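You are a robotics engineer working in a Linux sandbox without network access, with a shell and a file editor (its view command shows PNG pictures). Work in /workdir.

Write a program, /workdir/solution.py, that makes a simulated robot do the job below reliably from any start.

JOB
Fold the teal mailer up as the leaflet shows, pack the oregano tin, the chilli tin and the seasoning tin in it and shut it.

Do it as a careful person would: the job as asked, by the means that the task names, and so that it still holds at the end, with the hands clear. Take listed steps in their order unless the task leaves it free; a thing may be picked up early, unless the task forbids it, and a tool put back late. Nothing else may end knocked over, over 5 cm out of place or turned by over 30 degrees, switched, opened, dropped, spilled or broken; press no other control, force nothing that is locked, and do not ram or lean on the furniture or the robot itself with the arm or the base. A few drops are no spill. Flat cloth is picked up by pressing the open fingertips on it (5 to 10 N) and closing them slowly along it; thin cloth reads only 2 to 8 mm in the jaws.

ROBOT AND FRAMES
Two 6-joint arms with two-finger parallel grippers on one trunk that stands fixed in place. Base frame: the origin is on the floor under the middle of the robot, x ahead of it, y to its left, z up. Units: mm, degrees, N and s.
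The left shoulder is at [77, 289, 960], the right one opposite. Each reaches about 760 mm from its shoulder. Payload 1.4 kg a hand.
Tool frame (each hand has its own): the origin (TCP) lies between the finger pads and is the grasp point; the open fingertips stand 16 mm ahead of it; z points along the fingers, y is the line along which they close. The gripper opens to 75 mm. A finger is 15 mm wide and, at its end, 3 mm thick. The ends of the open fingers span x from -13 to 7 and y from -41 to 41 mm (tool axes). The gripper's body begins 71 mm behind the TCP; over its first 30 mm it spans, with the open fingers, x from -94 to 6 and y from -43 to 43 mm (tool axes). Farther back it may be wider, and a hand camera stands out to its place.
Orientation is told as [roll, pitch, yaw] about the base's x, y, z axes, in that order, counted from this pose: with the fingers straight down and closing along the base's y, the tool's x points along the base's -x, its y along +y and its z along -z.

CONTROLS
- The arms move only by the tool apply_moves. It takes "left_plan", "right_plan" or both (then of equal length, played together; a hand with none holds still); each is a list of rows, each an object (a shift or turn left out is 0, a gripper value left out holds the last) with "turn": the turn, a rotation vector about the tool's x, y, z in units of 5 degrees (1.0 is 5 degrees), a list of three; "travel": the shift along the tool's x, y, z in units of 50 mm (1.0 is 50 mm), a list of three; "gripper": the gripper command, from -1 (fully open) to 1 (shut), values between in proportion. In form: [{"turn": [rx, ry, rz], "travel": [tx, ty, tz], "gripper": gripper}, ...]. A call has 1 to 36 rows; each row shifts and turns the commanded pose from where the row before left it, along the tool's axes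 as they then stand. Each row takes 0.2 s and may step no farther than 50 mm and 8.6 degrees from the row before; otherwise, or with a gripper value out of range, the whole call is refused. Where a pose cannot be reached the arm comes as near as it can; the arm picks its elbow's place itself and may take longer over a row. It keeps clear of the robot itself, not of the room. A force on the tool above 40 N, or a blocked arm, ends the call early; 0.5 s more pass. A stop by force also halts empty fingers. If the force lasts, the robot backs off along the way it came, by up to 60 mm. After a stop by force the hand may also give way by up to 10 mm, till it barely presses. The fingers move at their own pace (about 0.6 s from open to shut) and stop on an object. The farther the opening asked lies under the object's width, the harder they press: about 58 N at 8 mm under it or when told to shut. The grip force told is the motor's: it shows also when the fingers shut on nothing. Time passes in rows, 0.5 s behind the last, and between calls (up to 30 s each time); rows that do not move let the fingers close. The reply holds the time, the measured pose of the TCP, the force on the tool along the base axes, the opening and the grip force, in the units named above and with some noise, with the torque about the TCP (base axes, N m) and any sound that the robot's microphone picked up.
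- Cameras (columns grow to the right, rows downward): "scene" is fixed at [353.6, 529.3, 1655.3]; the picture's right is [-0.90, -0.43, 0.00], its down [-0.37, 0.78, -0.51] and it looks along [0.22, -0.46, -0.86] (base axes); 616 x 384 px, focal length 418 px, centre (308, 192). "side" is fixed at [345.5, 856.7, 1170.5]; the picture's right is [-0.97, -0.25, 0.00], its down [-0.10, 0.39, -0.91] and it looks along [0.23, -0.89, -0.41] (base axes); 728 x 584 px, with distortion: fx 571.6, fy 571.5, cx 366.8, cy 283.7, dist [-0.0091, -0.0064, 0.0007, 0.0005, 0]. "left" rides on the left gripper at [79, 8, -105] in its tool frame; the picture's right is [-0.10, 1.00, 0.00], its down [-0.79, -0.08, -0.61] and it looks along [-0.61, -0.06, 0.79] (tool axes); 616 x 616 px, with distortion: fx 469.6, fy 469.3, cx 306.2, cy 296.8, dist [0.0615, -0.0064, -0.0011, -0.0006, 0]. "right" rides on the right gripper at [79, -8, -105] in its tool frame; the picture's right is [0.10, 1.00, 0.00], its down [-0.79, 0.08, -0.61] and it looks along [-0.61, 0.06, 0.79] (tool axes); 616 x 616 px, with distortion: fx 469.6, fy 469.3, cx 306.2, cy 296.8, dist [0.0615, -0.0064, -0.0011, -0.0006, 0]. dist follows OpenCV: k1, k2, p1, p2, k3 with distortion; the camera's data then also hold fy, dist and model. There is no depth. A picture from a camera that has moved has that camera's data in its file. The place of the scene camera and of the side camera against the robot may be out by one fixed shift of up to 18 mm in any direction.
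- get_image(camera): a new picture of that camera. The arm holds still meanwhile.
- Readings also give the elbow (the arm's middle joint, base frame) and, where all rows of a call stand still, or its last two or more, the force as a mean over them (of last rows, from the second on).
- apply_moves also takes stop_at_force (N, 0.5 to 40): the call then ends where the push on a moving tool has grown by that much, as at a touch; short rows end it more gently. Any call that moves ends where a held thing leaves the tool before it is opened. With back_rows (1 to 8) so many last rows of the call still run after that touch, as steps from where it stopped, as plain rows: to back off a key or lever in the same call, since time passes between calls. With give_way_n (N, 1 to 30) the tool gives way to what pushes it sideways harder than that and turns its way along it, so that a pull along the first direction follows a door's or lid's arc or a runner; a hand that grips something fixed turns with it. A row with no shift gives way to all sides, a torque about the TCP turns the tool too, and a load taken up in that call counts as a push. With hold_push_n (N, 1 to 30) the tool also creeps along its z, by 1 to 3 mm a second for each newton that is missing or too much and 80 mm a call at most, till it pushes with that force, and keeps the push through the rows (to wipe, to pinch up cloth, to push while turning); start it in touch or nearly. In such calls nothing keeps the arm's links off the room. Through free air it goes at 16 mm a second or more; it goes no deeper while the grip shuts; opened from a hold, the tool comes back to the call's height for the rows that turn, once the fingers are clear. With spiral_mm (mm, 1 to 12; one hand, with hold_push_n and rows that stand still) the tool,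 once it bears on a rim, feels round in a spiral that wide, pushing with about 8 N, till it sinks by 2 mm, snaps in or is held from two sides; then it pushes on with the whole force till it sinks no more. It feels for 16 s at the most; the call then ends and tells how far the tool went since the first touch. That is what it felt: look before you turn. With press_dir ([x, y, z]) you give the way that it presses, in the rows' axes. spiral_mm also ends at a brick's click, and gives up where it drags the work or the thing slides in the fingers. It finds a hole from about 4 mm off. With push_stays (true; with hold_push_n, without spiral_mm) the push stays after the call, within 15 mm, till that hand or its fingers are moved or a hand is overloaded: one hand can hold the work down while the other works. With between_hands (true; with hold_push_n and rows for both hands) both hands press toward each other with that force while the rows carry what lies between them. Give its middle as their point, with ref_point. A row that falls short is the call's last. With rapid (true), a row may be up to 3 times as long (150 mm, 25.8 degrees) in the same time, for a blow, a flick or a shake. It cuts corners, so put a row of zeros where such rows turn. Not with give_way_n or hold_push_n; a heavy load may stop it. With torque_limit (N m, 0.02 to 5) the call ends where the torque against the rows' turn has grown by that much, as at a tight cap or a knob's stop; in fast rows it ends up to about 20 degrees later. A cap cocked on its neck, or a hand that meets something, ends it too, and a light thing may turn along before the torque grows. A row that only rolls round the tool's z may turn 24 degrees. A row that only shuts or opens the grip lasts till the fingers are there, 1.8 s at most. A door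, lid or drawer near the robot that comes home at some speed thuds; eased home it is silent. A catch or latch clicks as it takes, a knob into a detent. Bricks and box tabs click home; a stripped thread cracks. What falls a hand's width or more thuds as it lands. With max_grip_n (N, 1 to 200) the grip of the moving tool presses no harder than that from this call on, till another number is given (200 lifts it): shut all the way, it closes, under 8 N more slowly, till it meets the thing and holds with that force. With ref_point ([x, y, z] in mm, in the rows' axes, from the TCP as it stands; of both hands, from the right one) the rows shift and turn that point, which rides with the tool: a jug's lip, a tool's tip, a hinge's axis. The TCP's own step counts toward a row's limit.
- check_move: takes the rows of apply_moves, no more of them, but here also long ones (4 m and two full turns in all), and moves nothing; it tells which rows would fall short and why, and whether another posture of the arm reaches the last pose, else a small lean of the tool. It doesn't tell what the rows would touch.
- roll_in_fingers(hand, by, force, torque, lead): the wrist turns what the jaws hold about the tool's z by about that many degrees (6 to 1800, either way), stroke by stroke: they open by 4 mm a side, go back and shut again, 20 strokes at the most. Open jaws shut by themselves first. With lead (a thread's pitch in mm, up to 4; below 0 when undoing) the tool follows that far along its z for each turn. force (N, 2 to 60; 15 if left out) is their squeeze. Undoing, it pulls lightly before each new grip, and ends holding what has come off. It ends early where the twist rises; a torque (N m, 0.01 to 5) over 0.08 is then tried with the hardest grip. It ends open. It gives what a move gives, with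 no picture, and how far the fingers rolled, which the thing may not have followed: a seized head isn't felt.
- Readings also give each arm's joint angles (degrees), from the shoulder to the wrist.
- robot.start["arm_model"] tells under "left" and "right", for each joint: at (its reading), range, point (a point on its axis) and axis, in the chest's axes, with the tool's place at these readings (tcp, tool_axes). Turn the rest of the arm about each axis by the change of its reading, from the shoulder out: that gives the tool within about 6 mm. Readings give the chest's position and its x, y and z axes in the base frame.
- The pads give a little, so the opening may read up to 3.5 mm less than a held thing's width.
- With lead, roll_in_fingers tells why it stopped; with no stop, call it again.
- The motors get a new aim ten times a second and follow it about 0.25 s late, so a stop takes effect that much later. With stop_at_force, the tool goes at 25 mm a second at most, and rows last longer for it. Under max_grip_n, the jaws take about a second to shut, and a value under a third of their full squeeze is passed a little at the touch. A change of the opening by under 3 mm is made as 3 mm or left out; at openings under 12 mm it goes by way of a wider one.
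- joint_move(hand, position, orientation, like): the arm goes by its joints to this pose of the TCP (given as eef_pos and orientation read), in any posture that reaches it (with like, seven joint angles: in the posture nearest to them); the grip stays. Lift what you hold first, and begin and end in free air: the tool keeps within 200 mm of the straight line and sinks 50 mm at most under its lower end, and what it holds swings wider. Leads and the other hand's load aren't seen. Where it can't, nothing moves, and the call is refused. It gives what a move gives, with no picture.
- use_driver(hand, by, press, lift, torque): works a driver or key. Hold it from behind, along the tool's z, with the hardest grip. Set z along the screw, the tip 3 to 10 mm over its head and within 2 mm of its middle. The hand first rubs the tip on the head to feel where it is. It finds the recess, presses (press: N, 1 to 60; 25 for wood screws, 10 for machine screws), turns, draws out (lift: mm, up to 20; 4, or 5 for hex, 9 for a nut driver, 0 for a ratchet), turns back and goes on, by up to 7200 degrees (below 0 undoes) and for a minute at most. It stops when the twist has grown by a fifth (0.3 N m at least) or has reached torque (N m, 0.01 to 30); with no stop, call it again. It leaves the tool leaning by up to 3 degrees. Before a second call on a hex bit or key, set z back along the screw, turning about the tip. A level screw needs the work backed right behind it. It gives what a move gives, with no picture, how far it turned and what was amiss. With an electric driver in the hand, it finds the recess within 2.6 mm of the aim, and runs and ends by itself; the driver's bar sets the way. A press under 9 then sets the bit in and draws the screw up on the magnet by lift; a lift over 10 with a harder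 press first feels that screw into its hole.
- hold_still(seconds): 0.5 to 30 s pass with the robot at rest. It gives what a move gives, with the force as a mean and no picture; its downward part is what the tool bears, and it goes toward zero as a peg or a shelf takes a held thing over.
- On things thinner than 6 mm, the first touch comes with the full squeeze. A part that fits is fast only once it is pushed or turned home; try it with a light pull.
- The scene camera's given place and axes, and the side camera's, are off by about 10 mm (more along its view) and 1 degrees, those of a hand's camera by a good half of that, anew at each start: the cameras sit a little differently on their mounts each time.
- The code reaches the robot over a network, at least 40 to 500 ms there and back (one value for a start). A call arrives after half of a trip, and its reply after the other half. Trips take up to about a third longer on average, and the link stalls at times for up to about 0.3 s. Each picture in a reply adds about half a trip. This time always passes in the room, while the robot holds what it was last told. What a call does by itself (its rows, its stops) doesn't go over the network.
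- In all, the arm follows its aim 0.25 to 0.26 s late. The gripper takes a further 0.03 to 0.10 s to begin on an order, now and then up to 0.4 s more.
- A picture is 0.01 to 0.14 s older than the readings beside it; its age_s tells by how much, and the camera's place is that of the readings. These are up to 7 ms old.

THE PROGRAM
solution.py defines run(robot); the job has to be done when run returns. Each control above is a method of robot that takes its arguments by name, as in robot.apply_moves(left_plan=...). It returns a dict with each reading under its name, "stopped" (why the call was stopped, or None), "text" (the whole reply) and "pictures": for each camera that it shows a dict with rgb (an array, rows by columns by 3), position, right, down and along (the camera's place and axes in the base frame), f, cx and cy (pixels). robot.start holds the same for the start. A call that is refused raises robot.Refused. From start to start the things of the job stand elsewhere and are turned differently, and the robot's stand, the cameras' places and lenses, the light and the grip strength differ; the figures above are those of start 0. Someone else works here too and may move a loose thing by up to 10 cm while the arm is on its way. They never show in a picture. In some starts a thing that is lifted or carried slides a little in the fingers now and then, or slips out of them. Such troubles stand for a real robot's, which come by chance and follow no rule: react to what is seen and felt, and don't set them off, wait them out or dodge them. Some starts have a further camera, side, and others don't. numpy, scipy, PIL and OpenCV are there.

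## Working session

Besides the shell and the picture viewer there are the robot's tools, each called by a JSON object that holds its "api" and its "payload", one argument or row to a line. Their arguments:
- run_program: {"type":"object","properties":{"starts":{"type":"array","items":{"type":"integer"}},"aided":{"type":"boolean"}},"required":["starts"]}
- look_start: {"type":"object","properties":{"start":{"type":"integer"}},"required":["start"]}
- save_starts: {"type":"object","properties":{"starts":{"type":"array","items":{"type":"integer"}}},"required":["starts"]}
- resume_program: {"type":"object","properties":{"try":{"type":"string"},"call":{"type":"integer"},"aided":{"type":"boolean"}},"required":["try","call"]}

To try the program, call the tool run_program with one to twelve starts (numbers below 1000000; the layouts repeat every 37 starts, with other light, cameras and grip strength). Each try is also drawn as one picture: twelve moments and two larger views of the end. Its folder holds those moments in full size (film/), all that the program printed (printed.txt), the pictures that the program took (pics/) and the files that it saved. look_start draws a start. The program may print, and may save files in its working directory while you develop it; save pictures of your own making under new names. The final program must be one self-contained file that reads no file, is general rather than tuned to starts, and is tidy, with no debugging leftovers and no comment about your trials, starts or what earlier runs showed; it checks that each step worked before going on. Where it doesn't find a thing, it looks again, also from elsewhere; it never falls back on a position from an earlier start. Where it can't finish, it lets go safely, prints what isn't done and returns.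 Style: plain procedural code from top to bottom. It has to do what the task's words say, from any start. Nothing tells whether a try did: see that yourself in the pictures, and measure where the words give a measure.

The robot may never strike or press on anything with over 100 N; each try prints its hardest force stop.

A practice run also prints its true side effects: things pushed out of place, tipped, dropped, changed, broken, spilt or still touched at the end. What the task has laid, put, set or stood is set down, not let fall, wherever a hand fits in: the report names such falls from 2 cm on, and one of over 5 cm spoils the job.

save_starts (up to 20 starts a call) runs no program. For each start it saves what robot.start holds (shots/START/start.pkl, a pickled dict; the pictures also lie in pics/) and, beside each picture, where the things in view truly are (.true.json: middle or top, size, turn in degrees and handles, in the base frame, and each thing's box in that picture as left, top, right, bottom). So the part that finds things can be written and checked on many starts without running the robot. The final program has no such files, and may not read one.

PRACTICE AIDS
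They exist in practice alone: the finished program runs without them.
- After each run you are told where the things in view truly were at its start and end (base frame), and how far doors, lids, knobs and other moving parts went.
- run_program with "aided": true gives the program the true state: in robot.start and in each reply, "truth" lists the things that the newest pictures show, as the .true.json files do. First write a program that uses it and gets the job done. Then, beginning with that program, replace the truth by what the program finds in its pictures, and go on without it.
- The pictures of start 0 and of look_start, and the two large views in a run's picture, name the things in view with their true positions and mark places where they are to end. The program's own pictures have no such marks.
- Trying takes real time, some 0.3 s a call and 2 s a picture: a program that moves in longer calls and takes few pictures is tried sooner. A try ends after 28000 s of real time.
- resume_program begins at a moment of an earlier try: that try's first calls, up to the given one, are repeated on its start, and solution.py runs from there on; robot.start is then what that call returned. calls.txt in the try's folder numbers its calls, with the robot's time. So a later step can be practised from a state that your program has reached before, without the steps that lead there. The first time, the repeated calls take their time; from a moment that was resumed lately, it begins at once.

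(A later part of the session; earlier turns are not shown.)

```bash
cd /workdir && cat src/f_sides.py
```

```text
# ---------------------------------------------------------------- the ears and the side walls

def holding_path(point, axes):
    """Where a hand that grips a wall at a point comes from, where it is, and where it aims when it presses down."""
    return [step_to(point + 60 * Z, axes), step_to(point, axes), step_to(point - 50 * axes[:, 2] * (1, 1, 0), axes)]


def gripping_path(hand, wall):
    """How a hand takes the front wall, there also upright, or the side wall at its own end."""
    s = -SIDE[hand]
    if wall == 'side':
        return holding_path(A(95 * s, -18, 40), tool_axes(lean(Y, 36), -Y))
    x, slant = (62, 32) if wall == 'front' else (30, 5)
    return holding_path(A(x * s, -59, 38), tool_axes(lean(-s * X, slant), s * X))


def follow_holder():
    """Takes the mailer's place from where the hand that holds it has got to."""
    hand, point, axes, force = S['holder']
    tip, now = tip_now(hand, force=-force * Z)
    spin, (origin, F) = turn_of(now @ axes.T)[2], mailer_frame()
    S['place'] = np.r_[(origin + F @ (tip - Rz(spin) @ point))[:2], S['place'][2] + spin]
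    S['rest'] = reading(hand)


def grip_wall(hand, wall):
    """Takes a standing wall between the fingers; the other hand then lets go of the mailer."""
    path = gripping_path(hand, wall)
    point, axes = path[1]['point'], path[1]['axes']
    thinnest, thickest = (6, 13) if wall == 'side' else (.8, 6)
    if 'holder' in S:
        make_way(hand, [path])
    for _ in range(4):
        top = point if wall == 'side' else on('front', {}, point[0], -112, CARD / 2) * (1, 1, 0) + point[2] * Z
        place = S['place']
        hover(hand, top + 60 * Z, axes, opening(40))
        if 'holder' not in S and look(hand, slack=(2., .7)) and apart(S['place'], place) > 14:
            continue
        sweep({hand: [step_to(top, axes, rows=5), step_to(point, axes, opening(16), rows=4), step_to(point, axes, SHUT, rows=4)]})
        if thinnest < S['reply'][hand + '_width'] < thickest:
            break
        sweep({hand: [step_to(point, axes, opening(40), rows=4), step_to(point + 60 * Z, axes)]})
        look_side(hand, {'front': 3.})
    else:
        raise GiveUp('the %s wall cannot be gripped' % wall)
    miss = (tip_now(hand)[0] - point) * (1, 1, 0)
    if 'holder' in S:
        drop_wall()
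    S['holder'] = hand, point + miss - miss @ axes[:, 1] * axes[:, 1], axes, 0
    S['angles']['front'] = 90
    follow_holder()


def press_down(force, lift=0.):
    """Presses the held mailer on the table, or lifts it."""
    hand, point, axes, before = S['holder']
    sweep({hand: [step_to(point + lift * Z, axes, rows=4, force=-press * Z) for press in (min(force, before), force)]})
    S['holder'] = hand, point, axes, force
    if force and S['reply'][hand + '_width'] < .8:
        raise GiveUp('the mailer has slipped out of the fingers')
    if not lift:
        follow_holder()


def carry(way):
    """Slides the held mailer along a way."""
    hand, point, axes, _ = S['holder']
    press_down(0, 5)
    move({hand: [(*in_room(point + 5 * Z, axes, place=place), None) for place in way]}, step=12., swing=4.)
    S['place'] = way[-1]
    press_down(3)


def drop_wall():
    """Lets go of the wall that is held."""
    press_down(0)
    hand, point, axes, _ = S.pop('holder')
    del S['rest']
    sweep({hand: [step_to(point, axes, opening(34), rows=3), step_to(point + 45 * Z - 10 * axes[:, 2], axes)]})


def carrying_ways(places, grip):
    """For each of many places, the best of a straight and some bowed ways there, and the room on it for the mailer and its holder."""
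    shares, rim = np.linspace(0, 1, 25)[:, None], card_points(S['angles'])
    bows = np.array([(0, 0, 0), (0, 40, 0), (-40, 0, 0), (-50, 50, 0), (30, 60, 0), (-20, 90, 0)])[:, None, None]
    ways = S['place'] + shares * (places - S['place'])[:, None] + bows * sin(180 * shares)
    berths = np.minimum(apart(ways, S['place']), apart(ways, places[:, None])).clip(0, 42) / 3
    rooms = np.array([[room_for(bowed, rim, berth) + 4 for bowed, berth in zip(ways, berths)],
                      reach(S['holder'][0], ways.reshape(-1, 3), grip).reshape(ways.shape[:3]) + 10])
    least = (rooms.min(-1) - np.minimum(rooms[..., 0] - 14, 0)).min(0).clip(None, 14)
    return ways[least.argmax(0), np.arange(len(places))], least.max(0)


def make_way(hand, plans, then={}):
    """Slides the held mailer to where a hand can best follow one of these plans and, if it can be, what comes then; tells which."""
    holder, point, axes, _ = S['holder']
    places, grip = np.r_[S['place'][None], PLACES], holding_path(point, axes)
    base = fitness(places, {holder: grip}).clip(None, 14)
    rooms = np.array([np.minimum(base, reach(hand, places, plan)) for plan in plans])
    liking = 7 * (np.arange(len(places)) == 0) - .012 * apart(places, S['place'])
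    liking += sum(.6 * reach(next_hand, places, plan).clip(0, 12) for next_hand, plan in then.items())
    few = np.argsort(-rooms.max(0) - liking)[:250]
    ways, room = carrying_ways(places[few], grip)
    best = np.argmax(np.minimum(rooms.max(0)[few], room) + liking[few])
    LOG('make_way', hand, rooms[:, few[best]].argmax(), places[few[best]], '%.1f way %.1f' % (rooms[:, few[best]].max(), room[best]), (ways[best][12] - (ways[best][0] + ways[best][-1]) / 2)[:2].round(), __import__('inspect').stack()[1].function)
    if few[best]:
        park(OTHER[holder])
        carry(ways[best])
        look_side(OTHER[holder], {})
    return rooms[:, few[best]].argmax()


def take_hold(hand, wall, stopgap):
    """Takes a wall in a hand, unless it has one; where there is no room for that, another grip moves the mailer first."""
    path = gripping_path(hand, wall)
    if 'holder' not in S and reach(hand, S['place'][None], path)[0] < 0:
        grip_wall(*stopgap)
        if stopgap[0] == hand:
            make_way(hand, [path])
            drop_wall()
    if 'holder' not in S or S['holder'][0] != hand:
        grip_wall(hand, wall)


def leave_for(hand, plan, then={}):
    """Leaves the mailer where a hand can follow a plan; one that stands free is taken again only if it is out of reach."""
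    if 'holder' not in S and reach(hand, S['place'][None], plan)[0] < 0 and lid_slope() < 25:
        take_hold(hand, 'side', (OTHER[hand], 'side'))
    if 'holder' in S:
        make_way(hand, [plan], then)
        drop_wall()


def look_side(hand, free, guesses=({},)):
    """Looks down on the hand's own end of the mailer."""
    inspect(hand, A(-70 * SIDE[hand], 10, 40), A(.3 * SIDE[hand], .25, -.9), {'back': 3., 'lid': 4., **free}, guesses, (3., 1.2))


# The hand's rake, slew and slant at -10, 40, 90 and 150 degrees of an ear, when it is upright and when it lies low.
EAR_POSTURES = {'front': ([(0, 18, 20)] * 4, [(0, -38, 46), (0, -35, 46), (0, -15, 46), (0, 3, 46)]),
                'back': ([(12, 18, 28), (6, 14, 28), (14, 10, 24), (22, 0, 12)], [(0, 5, 46), (0, 0, 46), (3, -28, 46), (22, -35, 28)])}


def ear_path(hand, wall, angles, low, rest=-48):
    """The way of a fingertip on the outer face of an ear that springs toward an angle of rest."""
    s, name = -SIDE[hand], wall + ' ear ' + hand[0].upper()
    path = []
    for angle in angles:
        rake, slew, slant = (np.interp(angle, (-10, 40, 90, 150), column) for column in zip(*EAR_POSTURES[wall][low]))
        axes = Rx(rake) @ Rz(s * slew) @ tool_axes(lean(-s * X, slant), -Y if low else -s * X)
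        normal = inward(name, {wall: 88, name: angle})
        point = on(name, {wall: 88, name: angle}, *((132 * s, 82) if wall == 'back' else (135 * s, -82)), -1.5)
        path.append(step_to(point, axes, SHUT, 2, np.clip((angle - rest) / 22, 0, .8 + abs(angle) / 55) * normal, TIP + 5 * X * np.clip(3 * axes[:, 0] @ normal, -1, 1)))
    return path


def beside(hand, w, height=0.):
    """A waypoint moved out to the hand's own side, clear of the ears and wings."""
    return {**w, 'point': A(-190 * SIDE[hand], w['point'][1], w['point'][2] + height), 'force': np.zeros(3), 'rows': 1}


def fold_ear(hand, wall, end):
    """Folds an ear far in and holds it there, so that it springs back to about square."""
    name = wall + ' ear ' + hand[0].upper()
    start = S['angles'][name] if not -13 < S['angles'][name] < 40 else -13

    def plans(low):
        way_in = ear_path(hand, wall, (min(start - 25, 55),), low, start)
        way_out = ear_path(hand, wall, np.linspace(end, 60, 5), low, 85)
        return ([beside(hand, way_in[0], 70), beside(hand, way_in[0])] + way_in, ear_path(hand, wall, np.linspace(start + 8, end, 10 if start < 40 else 6), low, start - 15),
                way_out + [beside(hand, way_out[-1]), beside(hand, way_out[-1], 70)])

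    way_in, path, way_out = plans(make_way(hand, [sum(plans(low), []) for low in (False, True)]))
    press_down(14)
    hover(hand, way_in[0]['point'], way_in[0]['axes'], SHUT, way_in[0]['at'])
    braced(hand, way_in)
    swing(hand, path, 6)
    call('hold_still', seconds=5)
    braced(hand, way_out)
    S['angles'][name] = 88


def roll_path(hand, y=-22, shut=False):
    """The way of the fingers that raise a side wall and roll it over: one follows the inner wall, one backs the outer."""
    s, side = -SIDE[hand], hand[0].upper()
    stages = np.array([(10, 4, 52), (25, 12, 52), (38, 20, 50), (51, 27, 48), (64, 34, 46), (77, 42, 44), (88, 52, 40), (90, 70, 32),
                       (90, 88, 23), (90, 105, 15), (90, 122, 9), (90, 138, 4), (90, 153, 1), (90, 167, 0)], float)
    path = []
    for outer, roll, slope in stages:
        angles = {'outer ' + side: outer, 'top ' + side: roll / 2, 'inner ' + side: roll / 2}
        point, normal = on('inner ' + side, angles, 211 * s, y, -1), inward('inner ' + side, angles)
        width = np.interp(outer, (38, 64), (0, 0 if shut else 60)) if outer < 80 else (103 - s * point[0]) / cos(slope)
        axes = Rx(np.interp(slope, (5, 35), (12, 0))) @ tool_axes(lean(-s * X, slope), -Y)
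        force = (1.2 + roll / 45) * normal
        force -= s * X * max(0, 220 + s * np.cross(point - 98 * s * X, force)[1]) / 60 * (roll > 80)
        path.append(step_to(point, axes, opening(width), 2, force, fingertip(axes, width, -s * X)))
    return path


def lift_side(hand):
    """Goes under the side wall while the other hand lifts the mailer, and bends it up far enough to stay off the table."""
    s, path = -SIDE[hand], roll_path(hand, shut=True)[:5]
    under = [step_to((x * s, -26, z), path[0]['axes'], SHUT, rows) for x, z, rows in ((262, 70, 1), (258, 8, 1), (216, 6, 4))]
    make_way(hand, [under + path])
    hover(hand, under[0]['point'], under[0]['axes'])
    press_down(0, 34)
    sweep({hand: under})
    press_down(12)
    swing(hand, path, 6)
    braced(hand, [step_to(w['point'], w['axes'], rows=2) for w in path[:0:-1]] + [step_to((255 * s, -22, 60), path[0]['axes'])])


def nudging_path(hand, angles, x=124):
    """The way of a fingertip behind a wing of the lid, while the back wall has these angles."""
    s = -SIDE[hand]
    return [step_to(on('wing ' + hand[0].upper(), {'back': back}, x * s, 195, -2), tool_axes(lean(-s * X, 50), -Y), SHUT, 2, at=TIP + 5 * X) for back in angles]


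def right_back_wall(hand, end):
    """Swings the back wall upright by pushing on a wing of the lid from behind."""
    start = S['angles']['back']
    w = nudging_path(hand, [start - 14], 175)[0]
    path = nudging_path(hand, (start - 14, start, 90, (90 + end) / 2, end, end, (90 + end) / 2, 90, 80, 70)) + nudging_path(hand, [70], 180)
    make_way(hand, [[w] + path], {hand: sum(rolling_plans(hand), [])})
    press_down(12)
    hover(hand, w['point'], w['axes'])
    braced(hand, path)


def rolling_plans(hand):
    """The way to a side wall, the way that rolls it over, and its end.  A wall that has curled is raised from behind."""
    s, side, path = -SIDE[hand], hand[0].upper(), roll_path(hand)[1:]
    way_in = [step_to((x * s, -22, z), path[0]['axes'], SHUT, rows) for x, z, rows in ((255, 70, 1), (245, 40, 1), (200, 40, 3))]
    end = [step_to((85 * s, -22, z), path[-1]['axes'], opening(38)) for z in (5, 85)]
    if S['angles'].get('outer ' + side, 0) > 75:
        return end[1:] * 2, [], end
    if S['angles'].get('top ' + side, 0) + S['angles'].get('inner ' + side, 0) > 70:
        name, axes = 'outer ' + side, Rx(14) @ tool_axes(lean(-s * X, 40), -Y)
        path = [step_to(on(name, angles, 141 * s, -22, -1), axes, opening(70), 3, .5 * k * inward(name, angles), fingertip(axes, 68, s * X))
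                for k, angles in enumerate(bending({name: 90}, 4), 1)] + path[-6:]
        way_in = [beside(hand, path[0], 40), beside(hand, path[0])]
    return way_in, path, end


def tabs_home():
    return S['heard'].count('click') > 1


def roll_side(hand):
    """Rolls the raised side wall over the ears, squeezes its tabs over their slots and strokes them in."""
    s, (way_in, path, end) = -SIDE[hand], rolling_plans(hand)
    at = lambda x, z, width, rows, down=0: step_to((x * s, -22, z), end[0]['axes'], opening(width), rows, -down * Z)
    height = lambda: max(tip_now(hand)[0][2], 8)
    make_way(hand, [way_in + path + end])
    press_down(12)
    hover(hand, way_in[0]['point'], way_in[0]['axes'], way_in[0]['grip'], way_in[0]['at'])
    braced(hand, way_in[1:])
    swing(hand, path, 7)
    for attempt in range(3):
        braced(hand, [at(85, 20, 38, 3), at(85, 7, 38, 5, 3 + 3 * attempt)])
        if height() > 43:
            break
        z = height()
        for width in (22, 12, 0):
            braced(hand, [at(101 - max(width, 12) / 2, z, width, 4)])
        if S['reply'][hand + '_width'] < 12:
            x = s * tip_now(hand)[0][0]
            for _ in range(3):
                if not tabs_home():
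                    sweep({hand: [at(x, height(), 17, 4), at(x, 29, 17, 4)]}, max_grip_n=7)
                    braced(hand, [at(x, 29, 0, 10)])
                if not tabs_home():
                    drag = min(1.7 * S['reply'][hand + '_grasp_force'], 21)
                    braced(hand, [at(x, 10, 0, 8, drag), at(x, 10, 0, 3, drag + 4)])
                    braced(hand, [at(x, height() + 6, 0, 6)])
            break
    sweep({hand: [at(95, height(), 34, 4)]}, max_grip_n=200)
    braced(hand, [at(96, 85, 34, 1)])


def seat_tabs(hand):
    """Presses on the top of a rolled side wall till its tabs are home."""
    axes, point = roll_path(hand)[-1]['axes'], A(-93.5 * SIDE[hand], -10, 66)
    hover(hand, point + 25 * Z, axes)
    braced(hand, [step_to(point + height * Z, axes, rows=4, force=-force * Z) for height, force in ((0, 0), (0, 16), (0, 16), (0, 0), (25, 0))])


def fold_ears(hand):
    """Folds in both ears at the hand's own end of the mailer, so far that the side wall can rise beside them."""
    ears = {wall: wall + ' ear ' + hand[0].upper() for wall in ('front', 'back')}
    ends, least = {'front': 152, 'back': 152}, {'front': 85, 'back': 76}
    for attempt in range(7):
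        wall = next((wall for wall in ears if S['angles'][ears[wall]] < least[wall] - 3 * (attempt > 3)), None)
        if wall is None:
            return
        fold_ear(hand, wall, ends[wall])
        ends[wall] = min(ends[wall] + 5, 166)
        look_side(hand, {**dict.fromkeys(ears.values(), 6.), ears[wall]: 8.}, [{ears[wall]: angle} for angle in (0, 45, 70, 90)])
    raise GiveUp('the %s ears do not stay in' % hand)


def build_side(hand):
    """Rolls the side wall at the hand's own end over the ears, with the back wall upright so that its ear stays under it."""
    side = hand[0].upper()
    outer, top, inner = (name + side for name in ('outer ', 'top ', 'inner '))
    free, rolled = dict.fromkeys((outer, top, inner), 6.), lambda *angles: dict(zip((outer, top, inner), angles))
    S['heard'], nudges, seatings = '', 0, 0
    for _ in range(12):
        if S['angles'].get(outer, 0) < 14:
            fold_ears(hand)
            lift_side(hand)
            look_side(hand, {**free, 'front ear ' + side: 5.}, [rolled(0, 0, 0), rolled(20, 4, 4), rolled(35, 8, 8)])
        elif S['angles']['back'] < (84 if nudges < 2 else 80):
            nudges += 1
            right_back_wall(hand, 110 if nudges < 2 else 115)
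            look_side(hand, {}, [{'back': angle} for angle in (75, 85, 92)])
        else:
            nudges = 0
            roll_side(hand)
            if not tabs_home():
                look_side(hand, free, [rolled(90, 80, 100), rolled(55, 25, 25), rolled(55, 45, 50), rolled(30, 8, 8)])
            if tabs_home() or S['angles'][outer] > 75:
                S['angles'].update({**rolled(90, 80, 100), 'front ear ' + side: 90, 'back ear ' + side: 90})
                seat_tabs(hand)
                seatings += 1
                if tabs_home() or seatings > 2:
                    return
    raise GiveUp('the %s side wall does not lock' % hand)
```

```bash
cd /workdir && python3 - <<'E'
import glob,cv2,numpy as np
ims=[]
for n in ('376_right','378_right','400_left','402_left','404_left','406_left','408_left','415_left','417_left','421_right','428_left','430_left'):
    im=cv2.resize(cv2.imread('runs/078_start178/pics/%s.png'%n),(460,460),interpolation=cv2.INTER_AREA); cv2.putText(im,n,(5,22),0,.8,(0,255,255),2); ims.append(im)
cv2.imwrite('view/sb178.png',np.vstack([np.hstack(ims[i:i+4]) for i in (0,4,8)]))
E
sed -n 790,870p solution.py
```

```text
        tour.append(chosen.pop(int(np.argmin([np.linalg.norm(c[2] - tour[-1][2]) for c in chosen]))))
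    return [pose[:2] for pose in tour]


def calibrate(hand, count=12):
    """Learns how the arm and its camera are off by looking at the flat blank from many sides; tells whether the pictures agree."""
    shots, S['error'][hand] = [], ERROR_MEAN.copy()
    for pose in calibration_poses(hand, count):
        fly(hand, *pose, SHUT)
        view = snap(hand)
        fit = camera_from_blank(view, (25., 5.) if len(shots) < 3 else (12., 4.))
        if fit:
            shots.append((view[0], fit))
            S['error'][hand], misfit = solve_arm(hand, shots)
    if len(shots) < .7 * count or (misfit > 2.5).sum() > 2:
        return False
    S['error'][hand] = solve_arm(hand, [shot for shot, off in zip(shots, misfit) if off <= 2.5])[0]
    S['pictures'][hand] = [pic for pic, _ in shots]
    return True


def begin(robot):
    S.clear()
    S.update(robot=robot, reply=robot.start, heard='', idle=set(), angles={}, tins={}, pictures={}, slips={h: [] for h in HANDS},
             error={h: ERROR_MEAN.copy() for h in HANDS}, aim={h: reading(h, robot.start) for h in HANDS}, mount={})
    for hand in HANDS:
        if hand in robot.start.get('pictures', {}):
            (p, R), (eye, axes) = reading(hand), camera_pose(robot.start['pictures'][hand])
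            S['mount'][hand] = R.T @ (eye - p), R.T @ axes


def best_fit(views, place, guesses, free, slack):
    """The fit to edges and outline that comes out best, starting from each guess."""
    fits = []
    for guess in guesses:
        matched = match_outline(views, place, guess, free)
        for angles in (guess, matched) if strain(matched, guess, free) else [guess]:
            fit = fit_mailer(views, place, angles, free, slack)
            fit['mismatch'] = mismatch(views, fit['place'], fit['angles'])
            fit['score'] -= .1 * fit['mismatch'] + strain(fit['angles'], guess, free)
            fit['fine'] = fit['good'] > max(25, .55 * fit['seen']) and fit['mismatch'] < 700 * len(views)
            fits.append(fit)
    return max(fits, key=lambda f: f['score'])


def believe(views, free, guesses, slack):
    """Corrects the mailer's place and the free creases by these views; tells whether they showed those most in doubt."""
    guesses = [{**S['angles'], **guess} for guess in guesses]
    fit = best_fit(views, S['place'], guesses, free, slack)
    if not fit['fine']:
        fit = best_fit(views, S['place'], [fit['angles']], {**dict.fromkeys(list(PANELS)[1:], 3.), **free}, slack)
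    if (slack == ASTRAY or not fit['fine']) and 'holder' not in S:
        fit = max(fit, *(best_fit(views, match_place(views, S['place'], guess), [guess], free, ASTRAY) for guess in guesses), key=lambda f: f['score'])
    if not fit['fine']:
        return False
    if 'holder' in S:
        (holder, point, axes, force), (old, F), (new, G) = S['holder'], mailer_frame(), mailer_frame(fit['place'])
        S['holder'] = holder, G.T @ (old + F @ point - new), G.T @ F @ axes, force
    S['place'], S['angles'] = fit['place'], fit['angles']
    return all(fit['doubt'][name] < .75 * size for name, size in free.items() if size >= 8)


def look(hand, free={}, guesses=({},), slack=(4., 1.5)):
    """Looks at the mailer from where the hand is."""
    return believe([snap(hand)], free, guesses, slack)


def inspect(hand, target, sight, free={}, guesses=({},), slack=(4., 1.5), distance=350., above=True):
    """Looks at a point of the mailer along a direction, for creases also from above, and from elsewhere if that does not tell."""
    views, pairs = [], bool(free) and above
    asides = (-3 * Z - .5 * Y, .6 * Y, -Z + .5 * Y, -.5 * Y) if above else (.3 * Y, .25 * Z, -.25 * Y)
    for attempt, aside in enumerate((0 * Z, *asides)):
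        origin, F = mailer_frame()
        survey(hand, origin + F @ target, F @ (unit(sight) + aside), distance + 15 * attempt)
        views = views[-1:] * pairs + [snap(hand)]
        if len(views) > pairs and believe(views, free, guesses, slack):
            return views[-1]
    raise GiveUp('the mailer does not look as it should')


def survey(hand, target, sight, distance=340., grip=SHUT):
```

View /workdir/view/sb178.png

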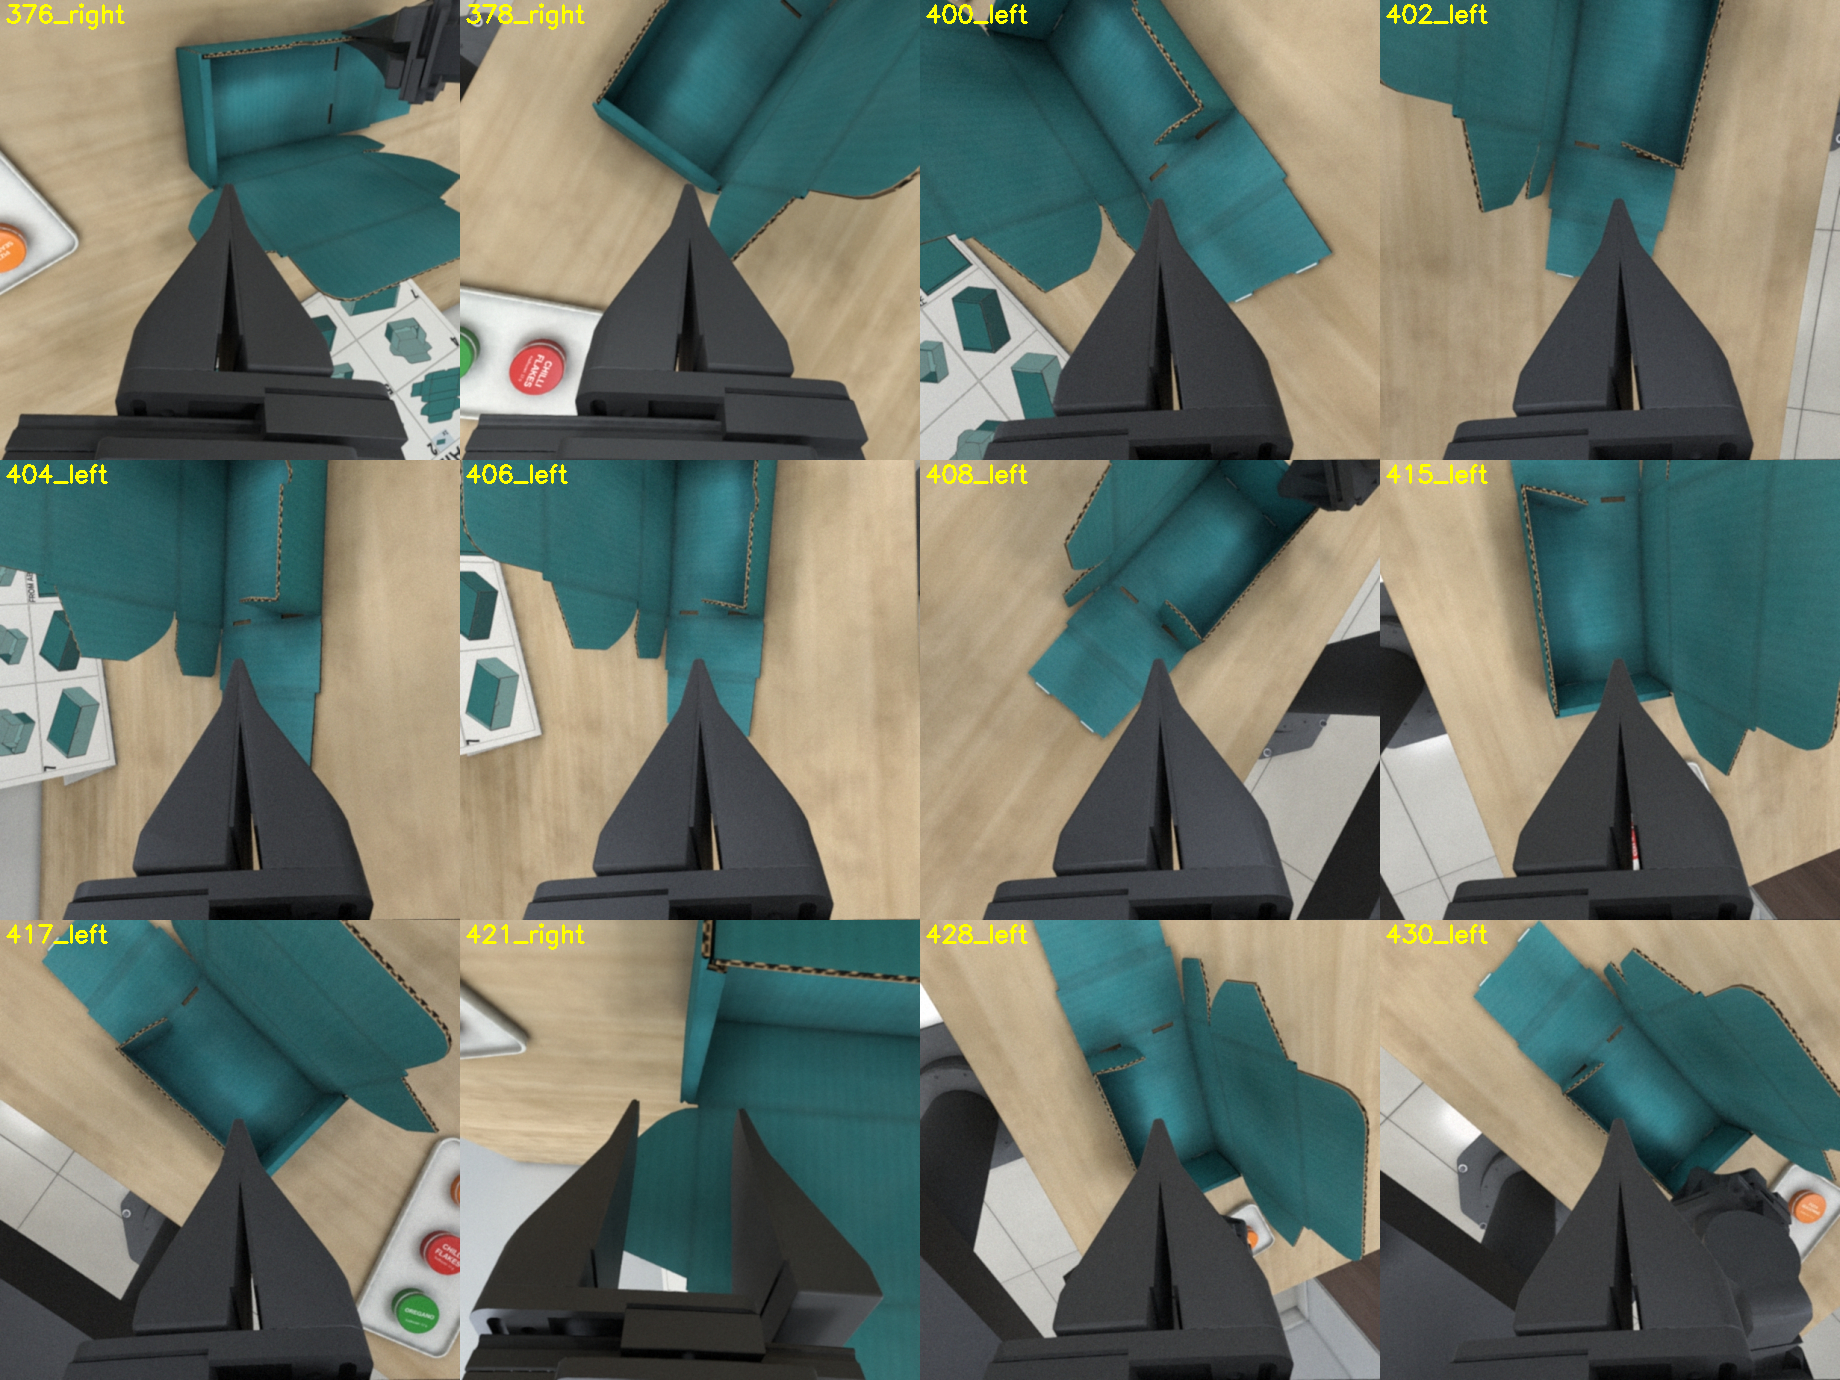

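{"api": "run_program", "payload": {
  "starts": [189,190,191,192,193,194,195,196,197,198]
}}

```text
start 189: the program ran to its end; ended at 1496 s after 633 calls; force stops 1, the hardest at 40 N; side effects: none; picture: runs/079_start189/film.png
truly, at the start (base frame, mm): teal mailer middle [411.0, 109.0, 741.0], turned -91.0 degrees; oregano tin middle [463.0, -213.0, 753.0], turned -61.0 degrees; teal mailer inside top [415.0, 109.0, 743.0], turned -91.0 degrees; chilli tin middle [535.0, -185.0, 753.0], turned -78.0 degrees; seasoning tin middle [608.0, -156.0, 753.0], turned -64.0 degrees; teal mailer front wall middle [321.0, 110.0, 741.0], turned to 0.0 degrees (shut 90.0, open 0.0); teal mailer right inner wall middle [409.0, -90.0, 741.0], turned to 0.0 degrees (shut 90.0, open 0.0); teal mailer right front ear middle [321.0, -11.0, 741.0], turned to -0.0 degrees (shut 90.0, open 0.0); teal mailer left front ear middle [324.0, 232.0, 741.0], turned to -0.0 degrees (shut 90.0, open 0.0); teal mailer right wall top middle [409.0, -55.0, 741.0], turned to 0.0 degrees (shut 90.0, open 0.0); teal mailer right outer wall middle [410.0, -21.0, 741.0], turned to -0.0 degrees (shut 90.0, open 0.0); teal mailer left outer wall middle [413.0, 239.0, 741.0], turned to -0.0 degrees (shut 90.0, open 0.0); narrow packing tray middle [535.0, -185.0, 745.0], turned -68.0 degrees; teal mailer back wall middle [502.0, 108.0, 741.0], turned to -0.0 degrees (shut 90.0, open 0.0); teal mailer left wall top middle [413.0, 274.0, 741.0], turned to 0.0 degrees (shut 90.0, open 0.0); teal mailer right back ear middle [499.0, -13.0, 741.0], turned to 0.0 degrees (shut 90.0, open 0.0)
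truly, at the end (base frame, mm): teal mailer middle [396.0, 101.0, 741.0], turned -60.0 degrees; oregano tin middle [384.0, 145.0, 752.0], turned -45.0 degrees; teal mailer inside top [399.0, 103.0, 743.0], turned -60.0 degrees; chilli tin middle [431.0, 69.0, 752.0], turned -62.0 degrees; seasoning tin middle [381.0, 92.0, 752.0], turned -49.0 degrees; teal mailer left wall top middle [348.0, 184.0, 805.0], turned to 81.2 degrees (shut 90.0, open 0.0); teal mailer left back ear middle [376.0, 200.0, 771.0], turned to 89.5 degrees (shut 90.0, open 0.0); teal mailer left outer wall middle [347.0, 187.0, 773.0], turned to 89.6 degrees (shut 90.0, open 0.0); teal mailer left inner wall middle [350.0, 181.0, 775.0], turned to 98.1 degrees (shut 90.0, open 0.0); teal mailer left lid wing middle [353.0, 177.0, 779.0], turned to 90.5 degrees (shut 90.0, open 0.0); teal mailer left front ear middle [320.0, 167.0, 772.0], turned to 89.5 degrees (shut 90.0, open 0.0); narrow packing tray middle [537.0, -190.0, 745.0], turned -71.0 degrees; teal mailer lid middle [396.0, 101.0, 802.0], turned to 91.2 degrees (shut 90.0, open 0.0); teal mailer back wall middle [446.0, 130.0, 773.0], turned to 91.1 degrees (shut 90.0, open 0.0); letter p block middle [632.0, 683.0, 753.0], turned -98.0 degrees; teal mailer right front ear middle [414.0, 2.0, 772.0], turned to 89.5 degrees (shut 90.0, open 0.0)
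truly, parts that move: teal mailer front wall turns from 90 (shut) to 0 (open) degrees: 0 at the start, 0 to 147 on the way, 89.3 at the end; teal mailer right inner wall turns from 90 (shut) to 0 (open) degrees: 0 at the start, 0 to 111 on the way, 86.8 at the end; teal mailer right front ear turns from 90 (shut) to 0 (open) degrees: -0 at the start, -27.9 to 148 on the way, 89.5 at the end; teal mailer left front ear turns from 90 (shut) to 0 (open) degrees: -0 at the start, -27.9 to 153.6 on the way, 89.5 at the end; teal mailer right wall top turns from 90 (shut) to 0 (open) degrees: 0 at the start, 0 to 97.7 on the way, 92.5 at the end; teal mailer right outer wall turns from 90 (shut) to 0 (open) degrees: -0 at the start, -0 to 90.4 on the way, 89.6 at the end; teal mailer left outer wall turns from 90 (shut) to 0 (open) degrees: -0 at the start, -0 to 90.4 on the way, 89.6 at the end; teal mailer back wall turns from 90 (shut) to 0 (open) degrees: -0 at the start, -0 to 146.2 on the way, 91.1 at the end
The mailer is folded, packed and shut.

start 190: the program ran to its end; ended at 1515 s after 635 calls; force stops 0; side effects: none; picture: runs/079_start190/film.png
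truly, at the start (base frame, mm): teal mailer middle [403.0, 215.0, 741.0], turned -89.0 degrees; oregano tin middle [541.0, -93.0, 753.0], turned -133.0 degrees; teal mailer inside top [407.0, 215.0, 743.0], turned -89.0 degrees; chilli tin middle [591.0, -152.0, 753.0], turned -150.0 degrees; seasoning tin middle [641.0, -212.0, 753.0], turned -136.0 degrees; teal mailer front wall middle [313.0, 213.0, 741.0], turned to 0.0 degrees (shut 90.0, open 0.0); teal mailer right front ear middle [317.0, 91.0, 741.0], turned to -0.0 degrees (shut 90.0, open 0.0); teal mailer right outer wall middle [406.0, 85.0, 741.0], turned to -0.0 degrees (shut 90.0, open 0.0); teal mailer right wall top middle [407.0, 50.0, 741.0], turned to 0.0 degrees (shut 90.0, open 0.0); teal mailer back wall middle [494.0, 217.0, 741.0], turned to -0.0 degrees (shut 90.0, open 0.0); teal mailer right back ear middle [495.0, 96.0, 741.0], turned to 0.0 degrees (shut 90.0, open 0.0); teal mailer right inner wall middle [408.0, 16.0, 741.0], turned to 0.0 degrees (shut 90.0, open 0.0); teal mailer left front ear middle [311.0, 334.0, 741.0], turned to -0.0 degrees (shut 90.0, open 0.0); teal mailer left outer wall middle [400.0, 345.0, 741.0], turned to -0.0 degrees (shut 90.0, open 0.0); teal mailer left wall top middle [399.0, 380.0, 741.0], turned to 0.0 degrees (shut 90.0, open 0.0); teal mailer left back ear middle [489.0, 338.0, 741.0], turned to 0.0 degrees (shut 90.0, open 0.0)
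truly, at the end (base frame, mm): teal mailer middle [393.0, 80.0, 741.0], turned -76.0 degrees; oregano tin middle [395.0, 128.0, 752.0], turned 155.0 degrees; teal mailer inside top [397.0, 81.0, 743.0], turned -76.0 degrees; chilli tin middle [418.0, 36.0, 752.0], turned -152.0 degrees; seasoning tin middle [377.0, 75.0, 752.0], turned -129.0 degrees; teal mailer left wall top middle [370.0, 172.0, 805.0], turned to 82.2 degrees (shut 90.0, open 0.0); teal mailer left outer wall middle [369.0, 175.0, 773.0], turned to 89.6 degrees (shut 90.0, open 0.0); teal mailer left back ear middle [401.0, 180.0, 771.0], turned to 89.5 degrees (shut 90.0, open 0.0); teal mailer left front ear middle [337.0, 164.0, 772.0], turned to 89.5 degrees (shut 90.0, open 0.0); teal mailer left inner wall middle [370.0, 168.0, 774.0], turned to 97.1 degrees (shut 90.0, open 0.0); teal mailer left lid wing middle [372.0, 164.0, 779.0], turned to 90.8 degrees (shut 90.0, open 0.0); teal mailer right front ear middle [384.0, -21.0, 772.0], turned to 89.5 degrees (shut 90.0, open 0.0); narrow packing tray middle [591.0, -152.0, 745.0], turned -140.0 degrees; teal mailer right wall top middle [416.0, -13.0, 805.0], turned to 86.2 degrees (shut 90.0, open 0.0); teal mailer right outer wall middle [417.0, -16.0, 773.0], turned to 89.6 degrees (shut 90.0, open 0.0); teal mailer lid middle [393.0, 80.0, 802.0], turned to 91.1 degrees (shut 90.0, open 0.0)
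truly, parts that move: teal mailer front wall turns from 90 (shut) to 0 (open) degrees: 0 at the start, 0 to 145.9 on the way, 89.2 at the end; teal mailer right front ear turns from 90 (shut) to 0 (open) degrees: -0 at the start, -26.5 to 152.1 on the way, 89.5 at the end; teal mailer right outer wall turns from 90 (shut) to 0 (open) degrees: -0 at the start, -0 to 90.4 on the way, 89.6 at the end; teal mailer right wall top turns from 90 (shut) to 0 (open) degrees: 0 at the start, -0.3 to 98.9 on the way, 86.2 at the end; teal mailer back wall turns from 90 (shut) to 0 (open) degrees: -0 at the start, -0 to 145.2 on the way, 91.2 at the end; teal mailer right back ear turns from 90 (shut) to 0 (open) degrees: 0 at the start, -24.6 to 146 on the way, 89.5 at the end; teal mailer right inner wall turns from 90 (shut) to 0 (open) degrees: 0 at the start, -0.2 to 111 on the way, 93.1 at the end; teal mailer left front ear turns from 90 (shut) to 0 (open) degrees: -0 at the start, -26.5 to 152.5 on the way, 89.5 at the end
The mailer is folded, packed and shut.

start 191: the program ran to its end; ended at 1523 s after 651 calls; force stops 0; side effects: none; picture: runs/079_start191/film.png
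truly, at the start (base frame, mm): teal mailer middle [449.0, 67.0, 741.0], turned -105.0 degrees; oregano tin middle [701.0, -291.0, 753.0], turned 63.0 degrees; teal mailer inside top [452.0, 66.0, 743.0], turned -105.0 degrees; chilli tin middle [637.0, -247.0, 753.0], turned 46.0 degrees; seasoning tin middle [573.0, -203.0, 753.0], turned 60.0 degrees; teal mailer front wall middle [361.0, 90.0, 741.0], turned to -0.0 degrees (shut 90.0, open 0.0); teal mailer right front ear middle [332.0, -28.0, 741.0], turned to -0.0 degrees (shut 90.0, open 0.0); teal mailer left front ear middle [393.0, 207.0, 741.0], turned to -0.0 degrees (shut 90.0, open 0.0); teal mailer right outer wall middle [416.0, -59.0, 741.0], turned to -0.0 degrees (shut 90.0, open 0.0); teal mailer left outer wall middle [481.0, 193.0, 741.0], turned to -0.0 degrees (shut 90.0, open 0.0); teal mailer right wall top middle [407.0, -93.0, 741.0], turned to 0.0 degrees (shut 90.0, open 0.0); teal mailer back wall middle [536.0, 44.0, 741.0], turned to -0.0 degrees (shut 90.0, open 0.0); teal mailer left wall top middle [490.0, 226.0, 741.0], turned to 0.0 degrees (shut 90.0, open 0.0); teal mailer right inner wall middle [398.0, -126.0, 741.0], turned to 0.0 degrees (shut 90.0, open 0.0); teal mailer right back ear middle [504.0, -73.0, 741.0], turned to 0.0 degrees (shut 90.0, open 0.0); teal mailer left inner wall middle [499.0, 260.0, 741.0], turned to 0.0 degrees (shut 90.0, open 0.0)
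truly, at the end (base frame, mm): teal mailer middle [395.0, 94.0, 741.0], turned -76.0 degrees; oregano tin middle [398.0, 142.0, 752.0], turned 79.0 degrees; teal mailer inside top [399.0, 95.0, 743.0], turned -76.0 degrees; chilli tin middle [423.0, 53.0, 752.0], turned 53.0 degrees; seasoning tin middle [378.0, 87.0, 752.0], turned 63.0 degrees; teal mailer left wall top middle [371.0, 187.0, 805.0], turned to 81.9 degrees (shut 90.0, open 0.0); teal mailer left outer wall middle [370.0, 190.0, 773.0], turned to 89.6 degrees (shut 90.0, open 0.0); teal mailer left back ear middle [402.0, 195.0, 771.0], turned to 89.5 degrees (shut 90.0, open 0.0); teal mailer left inner wall middle [372.0, 183.0, 774.0], turned to 97.4 degrees (shut 90.0, open 0.0); teal mailer left front ear middle [339.0, 178.0, 772.0], turned to 89.5 degrees (shut 90.0, open 0.0); teal mailer left lid wing middle [374.0, 179.0, 779.0], turned to 89.1 degrees (shut 90.0, open 0.0); narrow packing tray middle [637.0, -249.0, 745.0], turned 56.0 degrees; teal mailer lid middle [395.0, 95.0, 802.0], turned to 91.2 degrees (shut 90.0, open 0.0); teal mailer back wall middle [452.0, 109.0, 773.0], turned to 91.1 degrees (shut 90.0, open 0.0); teal mailer right front ear middle [387.0, -6.0, 772.0], turned to 89.5 degrees (shut 90.0, open 0.0); teal mailer tuck flap middle [340.0, 80.0, 772.0], turned to 88.4 degrees (shut 90.0, open 0.0)
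truly, parts that move: teal mailer front wall turns from 90 (shut) to 0 (open) degrees: -0 at the start, -0 to 146.1 on the way, 89.2 at the end; teal mailer right front ear turns from 90 (shut) to 0 (open) degrees: -0 at the start, -27.3 to 148.8 on the way, 89.5 at the end; teal mailer left front ear turns from 90 (shut) to 0 (open) degrees: -0 at the start, -27.3 to 159 on the way, 89.5 at the end; teal mailer right outer wall turns from 90 (shut) to 0 (open) degrees: -0 at the start, -0 to 90.4 on the way, 89.6 at the end; teal mailer left outer wall turns from 90 (shut) to 0 (open) degrees: -0 at the start, -0.1 to 90.4 on the way, 89.6 at the end; teal mailer right wall top turns from 90 (shut) to 0 (open) degrees: 0 at the start, 0 to 96.8 on the way, 81.8 at the end; teal mailer back wall turns from 90 (shut) to 0 (open) degrees: -0 at the start, -0 to 143.8 on the way, 91.1 at the end; teal mailer left wall top turns from 90 (shut) to 0 (open) degrees: 0 at the start, 0 to 98.3 on the way, 81.9 at the end
The mailer is folded, packed and shut.

start 192: the program ran to its end; ended at 665 s after 241 calls; force stops 0; side effects: none; picture: runs/079_start192/film.png
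truly, at the start (base frame, mm): teal mailer middle [470.0, 219.0, 741.0], turned -95.0 degrees; oregano tin middle [489.0, -176.0, 753.0], turned 88.0 degrees; teal mailer inside top [474.0, 218.0, 743.0], turned -95.0 degrees; chilli tin middle [412.0, -164.0, 753.0], turned 71.0 degrees; seasoning tin middle [335.0, -151.0, 753.0], turned 85.0 degrees; teal mailer right front ear middle [370.0, 106.0, 741.0], turned to -0.0 degrees (shut 90.0, open 0.0); teal mailer front wall middle [380.0, 227.0, 741.0], turned to 0.0 degrees (shut 90.0, open 0.0); teal mailer right outer wall middle [458.0, 89.0, 741.0], turned to -0.0 degrees (shut 90.0, open 0.0); teal mailer right wall top middle [455.0, 54.0, 741.0], turned to 0.0 degrees (shut 90.0, open 0.0); teal mailer right inner wall middle [452.0, 20.0, 741.0], turned to 0.0 degrees (shut 90.0, open 0.0); teal mailer right back ear middle [548.0, 90.0, 741.0], turned to 0.0 degrees (shut 90.0, open 0.0); teal mailer left front ear middle [392.0, 347.0, 741.0], turned to -0.0 degrees (shut 90.0, open 0.0); teal mailer back wall middle [560.0, 210.0, 741.0], turned to -0.0 degrees (shut 90.0, open 0.0); teal mailer left outer wall middle [481.0, 348.0, 741.0], turned to -0.0 degrees (shut 90.0, open 0.0); narrow packing tray middle [412.0, -164.0, 745.0], turned 81.0 degrees; teal mailer left wall top middle [484.0, 383.0, 741.0], turned to 0.0 degrees (shut 90.0, open 0.0)
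truly, at the end (base frame, mm): teal mailer middle [474.0, 123.0, 787.0], turned 13.0 degrees; oregano tin middle [489.0, -176.0, 753.0], turned 88.0 degrees; teal mailer inside top [473.0, 127.0, 785.0], turned 13.0 degrees; chilli tin middle [412.0, -164.0, 753.0], turned 71.0 degrees; seasoning tin middle [335.0, -151.0, 753.0], turned 85.0 degrees; teal mailer tuck flap middle [420.0, 359.0, 759.0], turned to 1.2 degrees (shut 90.0, open 0.0); teal mailer left lid wing middle [331.0, 253.0, 748.0], turned to 0.0 degrees (shut 90.0, open 0.0); teal mailer lid middle [439.0, 277.0, 748.0], turned to 7.2 degrees (shut 90.0, open 0.0); narrow packing tray middle [412.0, -164.0, 745.0], turned 81.0 degrees; teal mailer right lid wing middle [547.0, 302.0, 748.0], turned to 0.0 degrees (shut 90.0, open 0.0); teal mailer left back ear middle [341.0, 162.0, 742.0], turned to -0.0 degrees (shut 90.0, open 0.0); teal mailer back wall middle [459.0, 191.0, 742.0], turned to 49.9 degrees (shut 90.0, open 0.0); teal mailer left outer wall middle [347.0, 95.0, 788.0], turned to 1.3 degrees (shut 90.0, open 0.0); teal mailer left wall top middle [313.0, 88.0, 788.0], turned to -0.0 degrees (shut 90.0, open 0.0); teal mailer left inner wall middle [280.0, 80.0, 789.0], turned to 0.0 degrees (shut 90.0, open 0.0); teal mailer right back ear middle [577.0, 216.0, 742.0], turned to 0.2 degrees (shut 90.0, open 0.0)
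truly, parts that move: teal mailer right front ear turns from 90 (shut) to 0 (open) degrees: -0 at the start, -0 to -0 on the way, 0 at the end; teal mailer front wall turns from 90 (shut) to 0 (open) degrees: 0 at the start, -109.1 to 5.7 on the way, -63.2 at the end; teal mailer right outer wall turns from 90 (shut) to 0 (open) degrees: -0 at the start, -0 to 2.8 on the way, 1.2 at the end; teal mailer right wall top turns from 90 (shut) to 0 (open) degrees: 0 at the start, 0 to 0 on the way, 0 at the end; teal mailer right inner wall turns from 90 (shut) to 0 (open) degrees: 0 at the start, 0 to 0 on the way, 0 at the end; teal mailer right back ear turns from 90 (shut) to 0 (open) degrees: 0 at the start, -0.1 to 0.2 on the way, 0.2 at the end; teal mailer left front ear turns from 90 (shut) to 0 (open) degrees: -0 at the start, -0 to -0 on the way, 0 at the end; teal mailer back wall turns from 90 (shut) to 0 (open) degrees: -0 at the start, -0 to 110.8 on the way, 49.9 at the end
Setback in raising the front wall: the mailer does not look as it should.
Setback in raising the front wall: the mailer does not look as it should.
Setback in raising the front wall: the mailer does not look as it should.
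Setback in raising the front wall: the mailer does not look as it should.
Not done: raising the front wall, rolling the right side wall over its ears, rolling the left side wall over its ears, packing the tins, folding in the right wing of the lid, folding in the left wing of the lid, bending the tuck flap, shutting the lid.

start 193: the program ran to its end; ended at 1440 s after 619 calls; force stops 0; side effects: none; picture: runs/079_start193/film.png
truly, at the start (base frame, mm): teal mailer middle [437.0, 240.0, 741.0], turned -65.0 degrees; oregano tin middle [660.0, -55.0, 753.0], turned 168.0 degrees; teal mailer inside top [441.0, 242.0, 743.0], turned -65.0 degrees; chilli tin middle [635.0, -129.0, 753.0], turned 151.0 degrees; seasoning tin middle [610.0, -203.0, 753.0], turned 165.0 degrees; teal mailer front wall middle [355.0, 202.0, 741.0], turned to 0.0 degrees (shut 90.0, open 0.0); teal mailer left front ear middle [305.0, 312.0, 741.0], turned to -0.0 degrees (shut 90.0, open 0.0); teal mailer left outer wall middle [382.0, 358.0, 741.0], turned to -0.0 degrees (shut 90.0, open 0.0); teal mailer right front ear middle [407.0, 93.0, 741.0], turned to -0.0 degrees (shut 90.0, open 0.0); teal mailer left wall top middle [367.0, 390.0, 741.0], turned to 0.0 degrees (shut 90.0, open 0.0); teal mailer right outer wall middle [492.0, 122.0, 741.0], turned to -0.0 degrees (shut 90.0, open 0.0); teal mailer back wall middle [519.0, 279.0, 741.0], turned to -0.0 degrees (shut 90.0, open 0.0); teal mailer left inner wall middle [353.0, 421.0, 741.0], turned to 0.0 degrees (shut 90.0, open 0.0); teal mailer left back ear middle [466.0, 388.0, 741.0], turned to 0.0 degrees (shut 90.0, open 0.0); teal mailer right wall top middle [507.0, 91.0, 741.0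], turned to 0.0 degrees (shut 90.0, open 0.0); teal mailer right back ear middle [569.0, 168.0, 741.0], turned to 0.0 degrees (shut 90.0, open 0.0)
truly, at the end (base frame, mm): teal mailer middle [396.0, 80.0, 741.0], turned -74.0 degrees; oregano tin middle [396.0, 126.0, 752.0], turned 163.0 degrees; teal mailer inside top [399.0, 81.0, 743.0], turned -74.0 degrees; chilli tin middle [422.0, 41.0, 752.0], turned 150.0 degrees; seasoning tin middle [382.0, 73.0, 752.0], turned 170.0 degrees; teal mailer left wall top middle [369.0, 171.0, 805.0], turned to 81.3 degrees (shut 90.0, open 0.0); teal mailer left outer wall middle [368.0, 175.0, 773.0], turned to 89.6 degrees (shut 90.0, open 0.0); teal mailer left back ear middle [399.0, 180.0, 771.0], turned to 89.5 degrees (shut 90.0, open 0.0); teal mailer left inner wall middle [370.0, 168.0, 775.0], turned to 97.9 degrees (shut 90.0, open 0.0); teal mailer left front ear middle [337.0, 162.0, 772.0], turned to 89.5 degrees (shut 90.0, open 0.0); teal mailer left lid wing middle [372.0, 163.0, 779.0], turned to 90.9 degrees (shut 90.0, open 0.0); teal mailer right front ear middle [391.0, -21.0, 772.0], turned to 89.5 degrees (shut 90.0, open 0.0); teal mailer right wall top middle [422.0, -11.0, 805.0], turned to 80.6 degrees (shut 90.0, open 0.0); teal mailer lid middle [396.0, 80.0, 802.0], turned to 91.2 degrees (shut 90.0, open 0.0); teal mailer right outer wall middle [423.0, -14.0, 773.0], turned to 89.6 degrees (shut 90.0, open 0.0); teal mailer right inner wall middle [421.0, -8.0, 775.0], turned to 98.6 degrees (shut 90.0, open 0.0)
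truly, parts that move: teal mailer front wall turns from 90 (shut) to 0 (open) degrees: 0 at the start, 0 to 143.6 on the way, 89.3 at the end; teal mailer left front ear turns from 90 (shut) to 0 (open) degrees: -0 at the start, -20.2 to 163.7 on the way, 89.5 at the end; teal mailer left outer wall turns from 90 (shut) to 0 (open) degrees: -0 at the start, -0 to 90.4 on the way, 89.6 at the end; teal mailer right front ear turns from 90 (shut) to 0 (open) degrees: -0 at the start, -20.2 to 152.1 on the way, 89.5 at the end; teal mailer left wall top turns from 90 (shut) to 0 (open) degrees: 0 at the start, 0 to 99.3 on the way, 81.3 at the end; teal mailer right outer wall turns from 90 (shut) to 0 (open) degrees: -0 at the start, -0 to 90.4 on the way, 89.6 at the end; teal mailer back wall turns from 90 (shut) to 0 (open) degrees: -0 at the start, -0 to 145.1 on the way, 91.1 at the end; teal mailer left inner wall turns from 90 (shut) to 0 (open) degrees: 0 at the start, 0 to 107.9 on the way, 97.9 at the end
The mailer is folded, packed and shut.

start 194: the program ran to its end; ended at 1544 s after 638 calls; force stops 0; side effects: none; picture: runs/079_start194/film.png
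truly, at the start (base frame, mm): teal mailer middle [419.0, 217.0, 741.0], turned -64.0 degrees; oregano tin middle [599.0, -138.0, 753.0], turned 89.0 degrees; teal mailer inside top [423.0, 219.0, 743.0], turned -64.0 degrees; chilli tin middle [522.0, -126.0, 753.0], turned 72.0 degrees; seasoning tin middle [445.0, -115.0, 753.0], turned 86.0 degrees; teal mailer front wall middle [338.0, 177.0, 741.0], turned to 0.0 degrees (shut 90.0, open 0.0); teal mailer right front ear middle [393.0, 69.0, 741.0], turned to -0.0 degrees (shut 90.0, open 0.0); teal mailer left front ear middle [286.0, 286.0, 741.0], turned to -0.0 degrees (shut 90.0, open 0.0); teal mailer right outer wall middle [477.0, 100.0, 741.0], turned to -0.0 degrees (shut 90.0, open 0.0); teal mailer left outer wall middle [362.0, 334.0, 741.0], turned to -0.0 degrees (shut 90.0, open 0.0); teal mailer back wall middle [501.0, 257.0, 741.0], turned to -0.0 degrees (shut 90.0, open 0.0); teal mailer right wall top middle [492.0, 69.0, 741.0], turned to 0.0 degrees (shut 90.0, open 0.0); teal mailer left wall top middle [347.0, 365.0, 741.0], turned to 0.0 degrees (shut 90.0, open 0.0); teal mailer right back ear middle [553.0, 148.0, 741.0], turned to 0.0 degrees (shut 90.0, open 0.0); teal mailer left back ear middle [446.0, 365.0, 741.0], turned to 0.0 degrees (shut 90.0, open 0.0); teal mailer right inner wall middle [507.0, 38.0, 741.0], turned to 0.0 degrees (shut 90.0, open 0.0)
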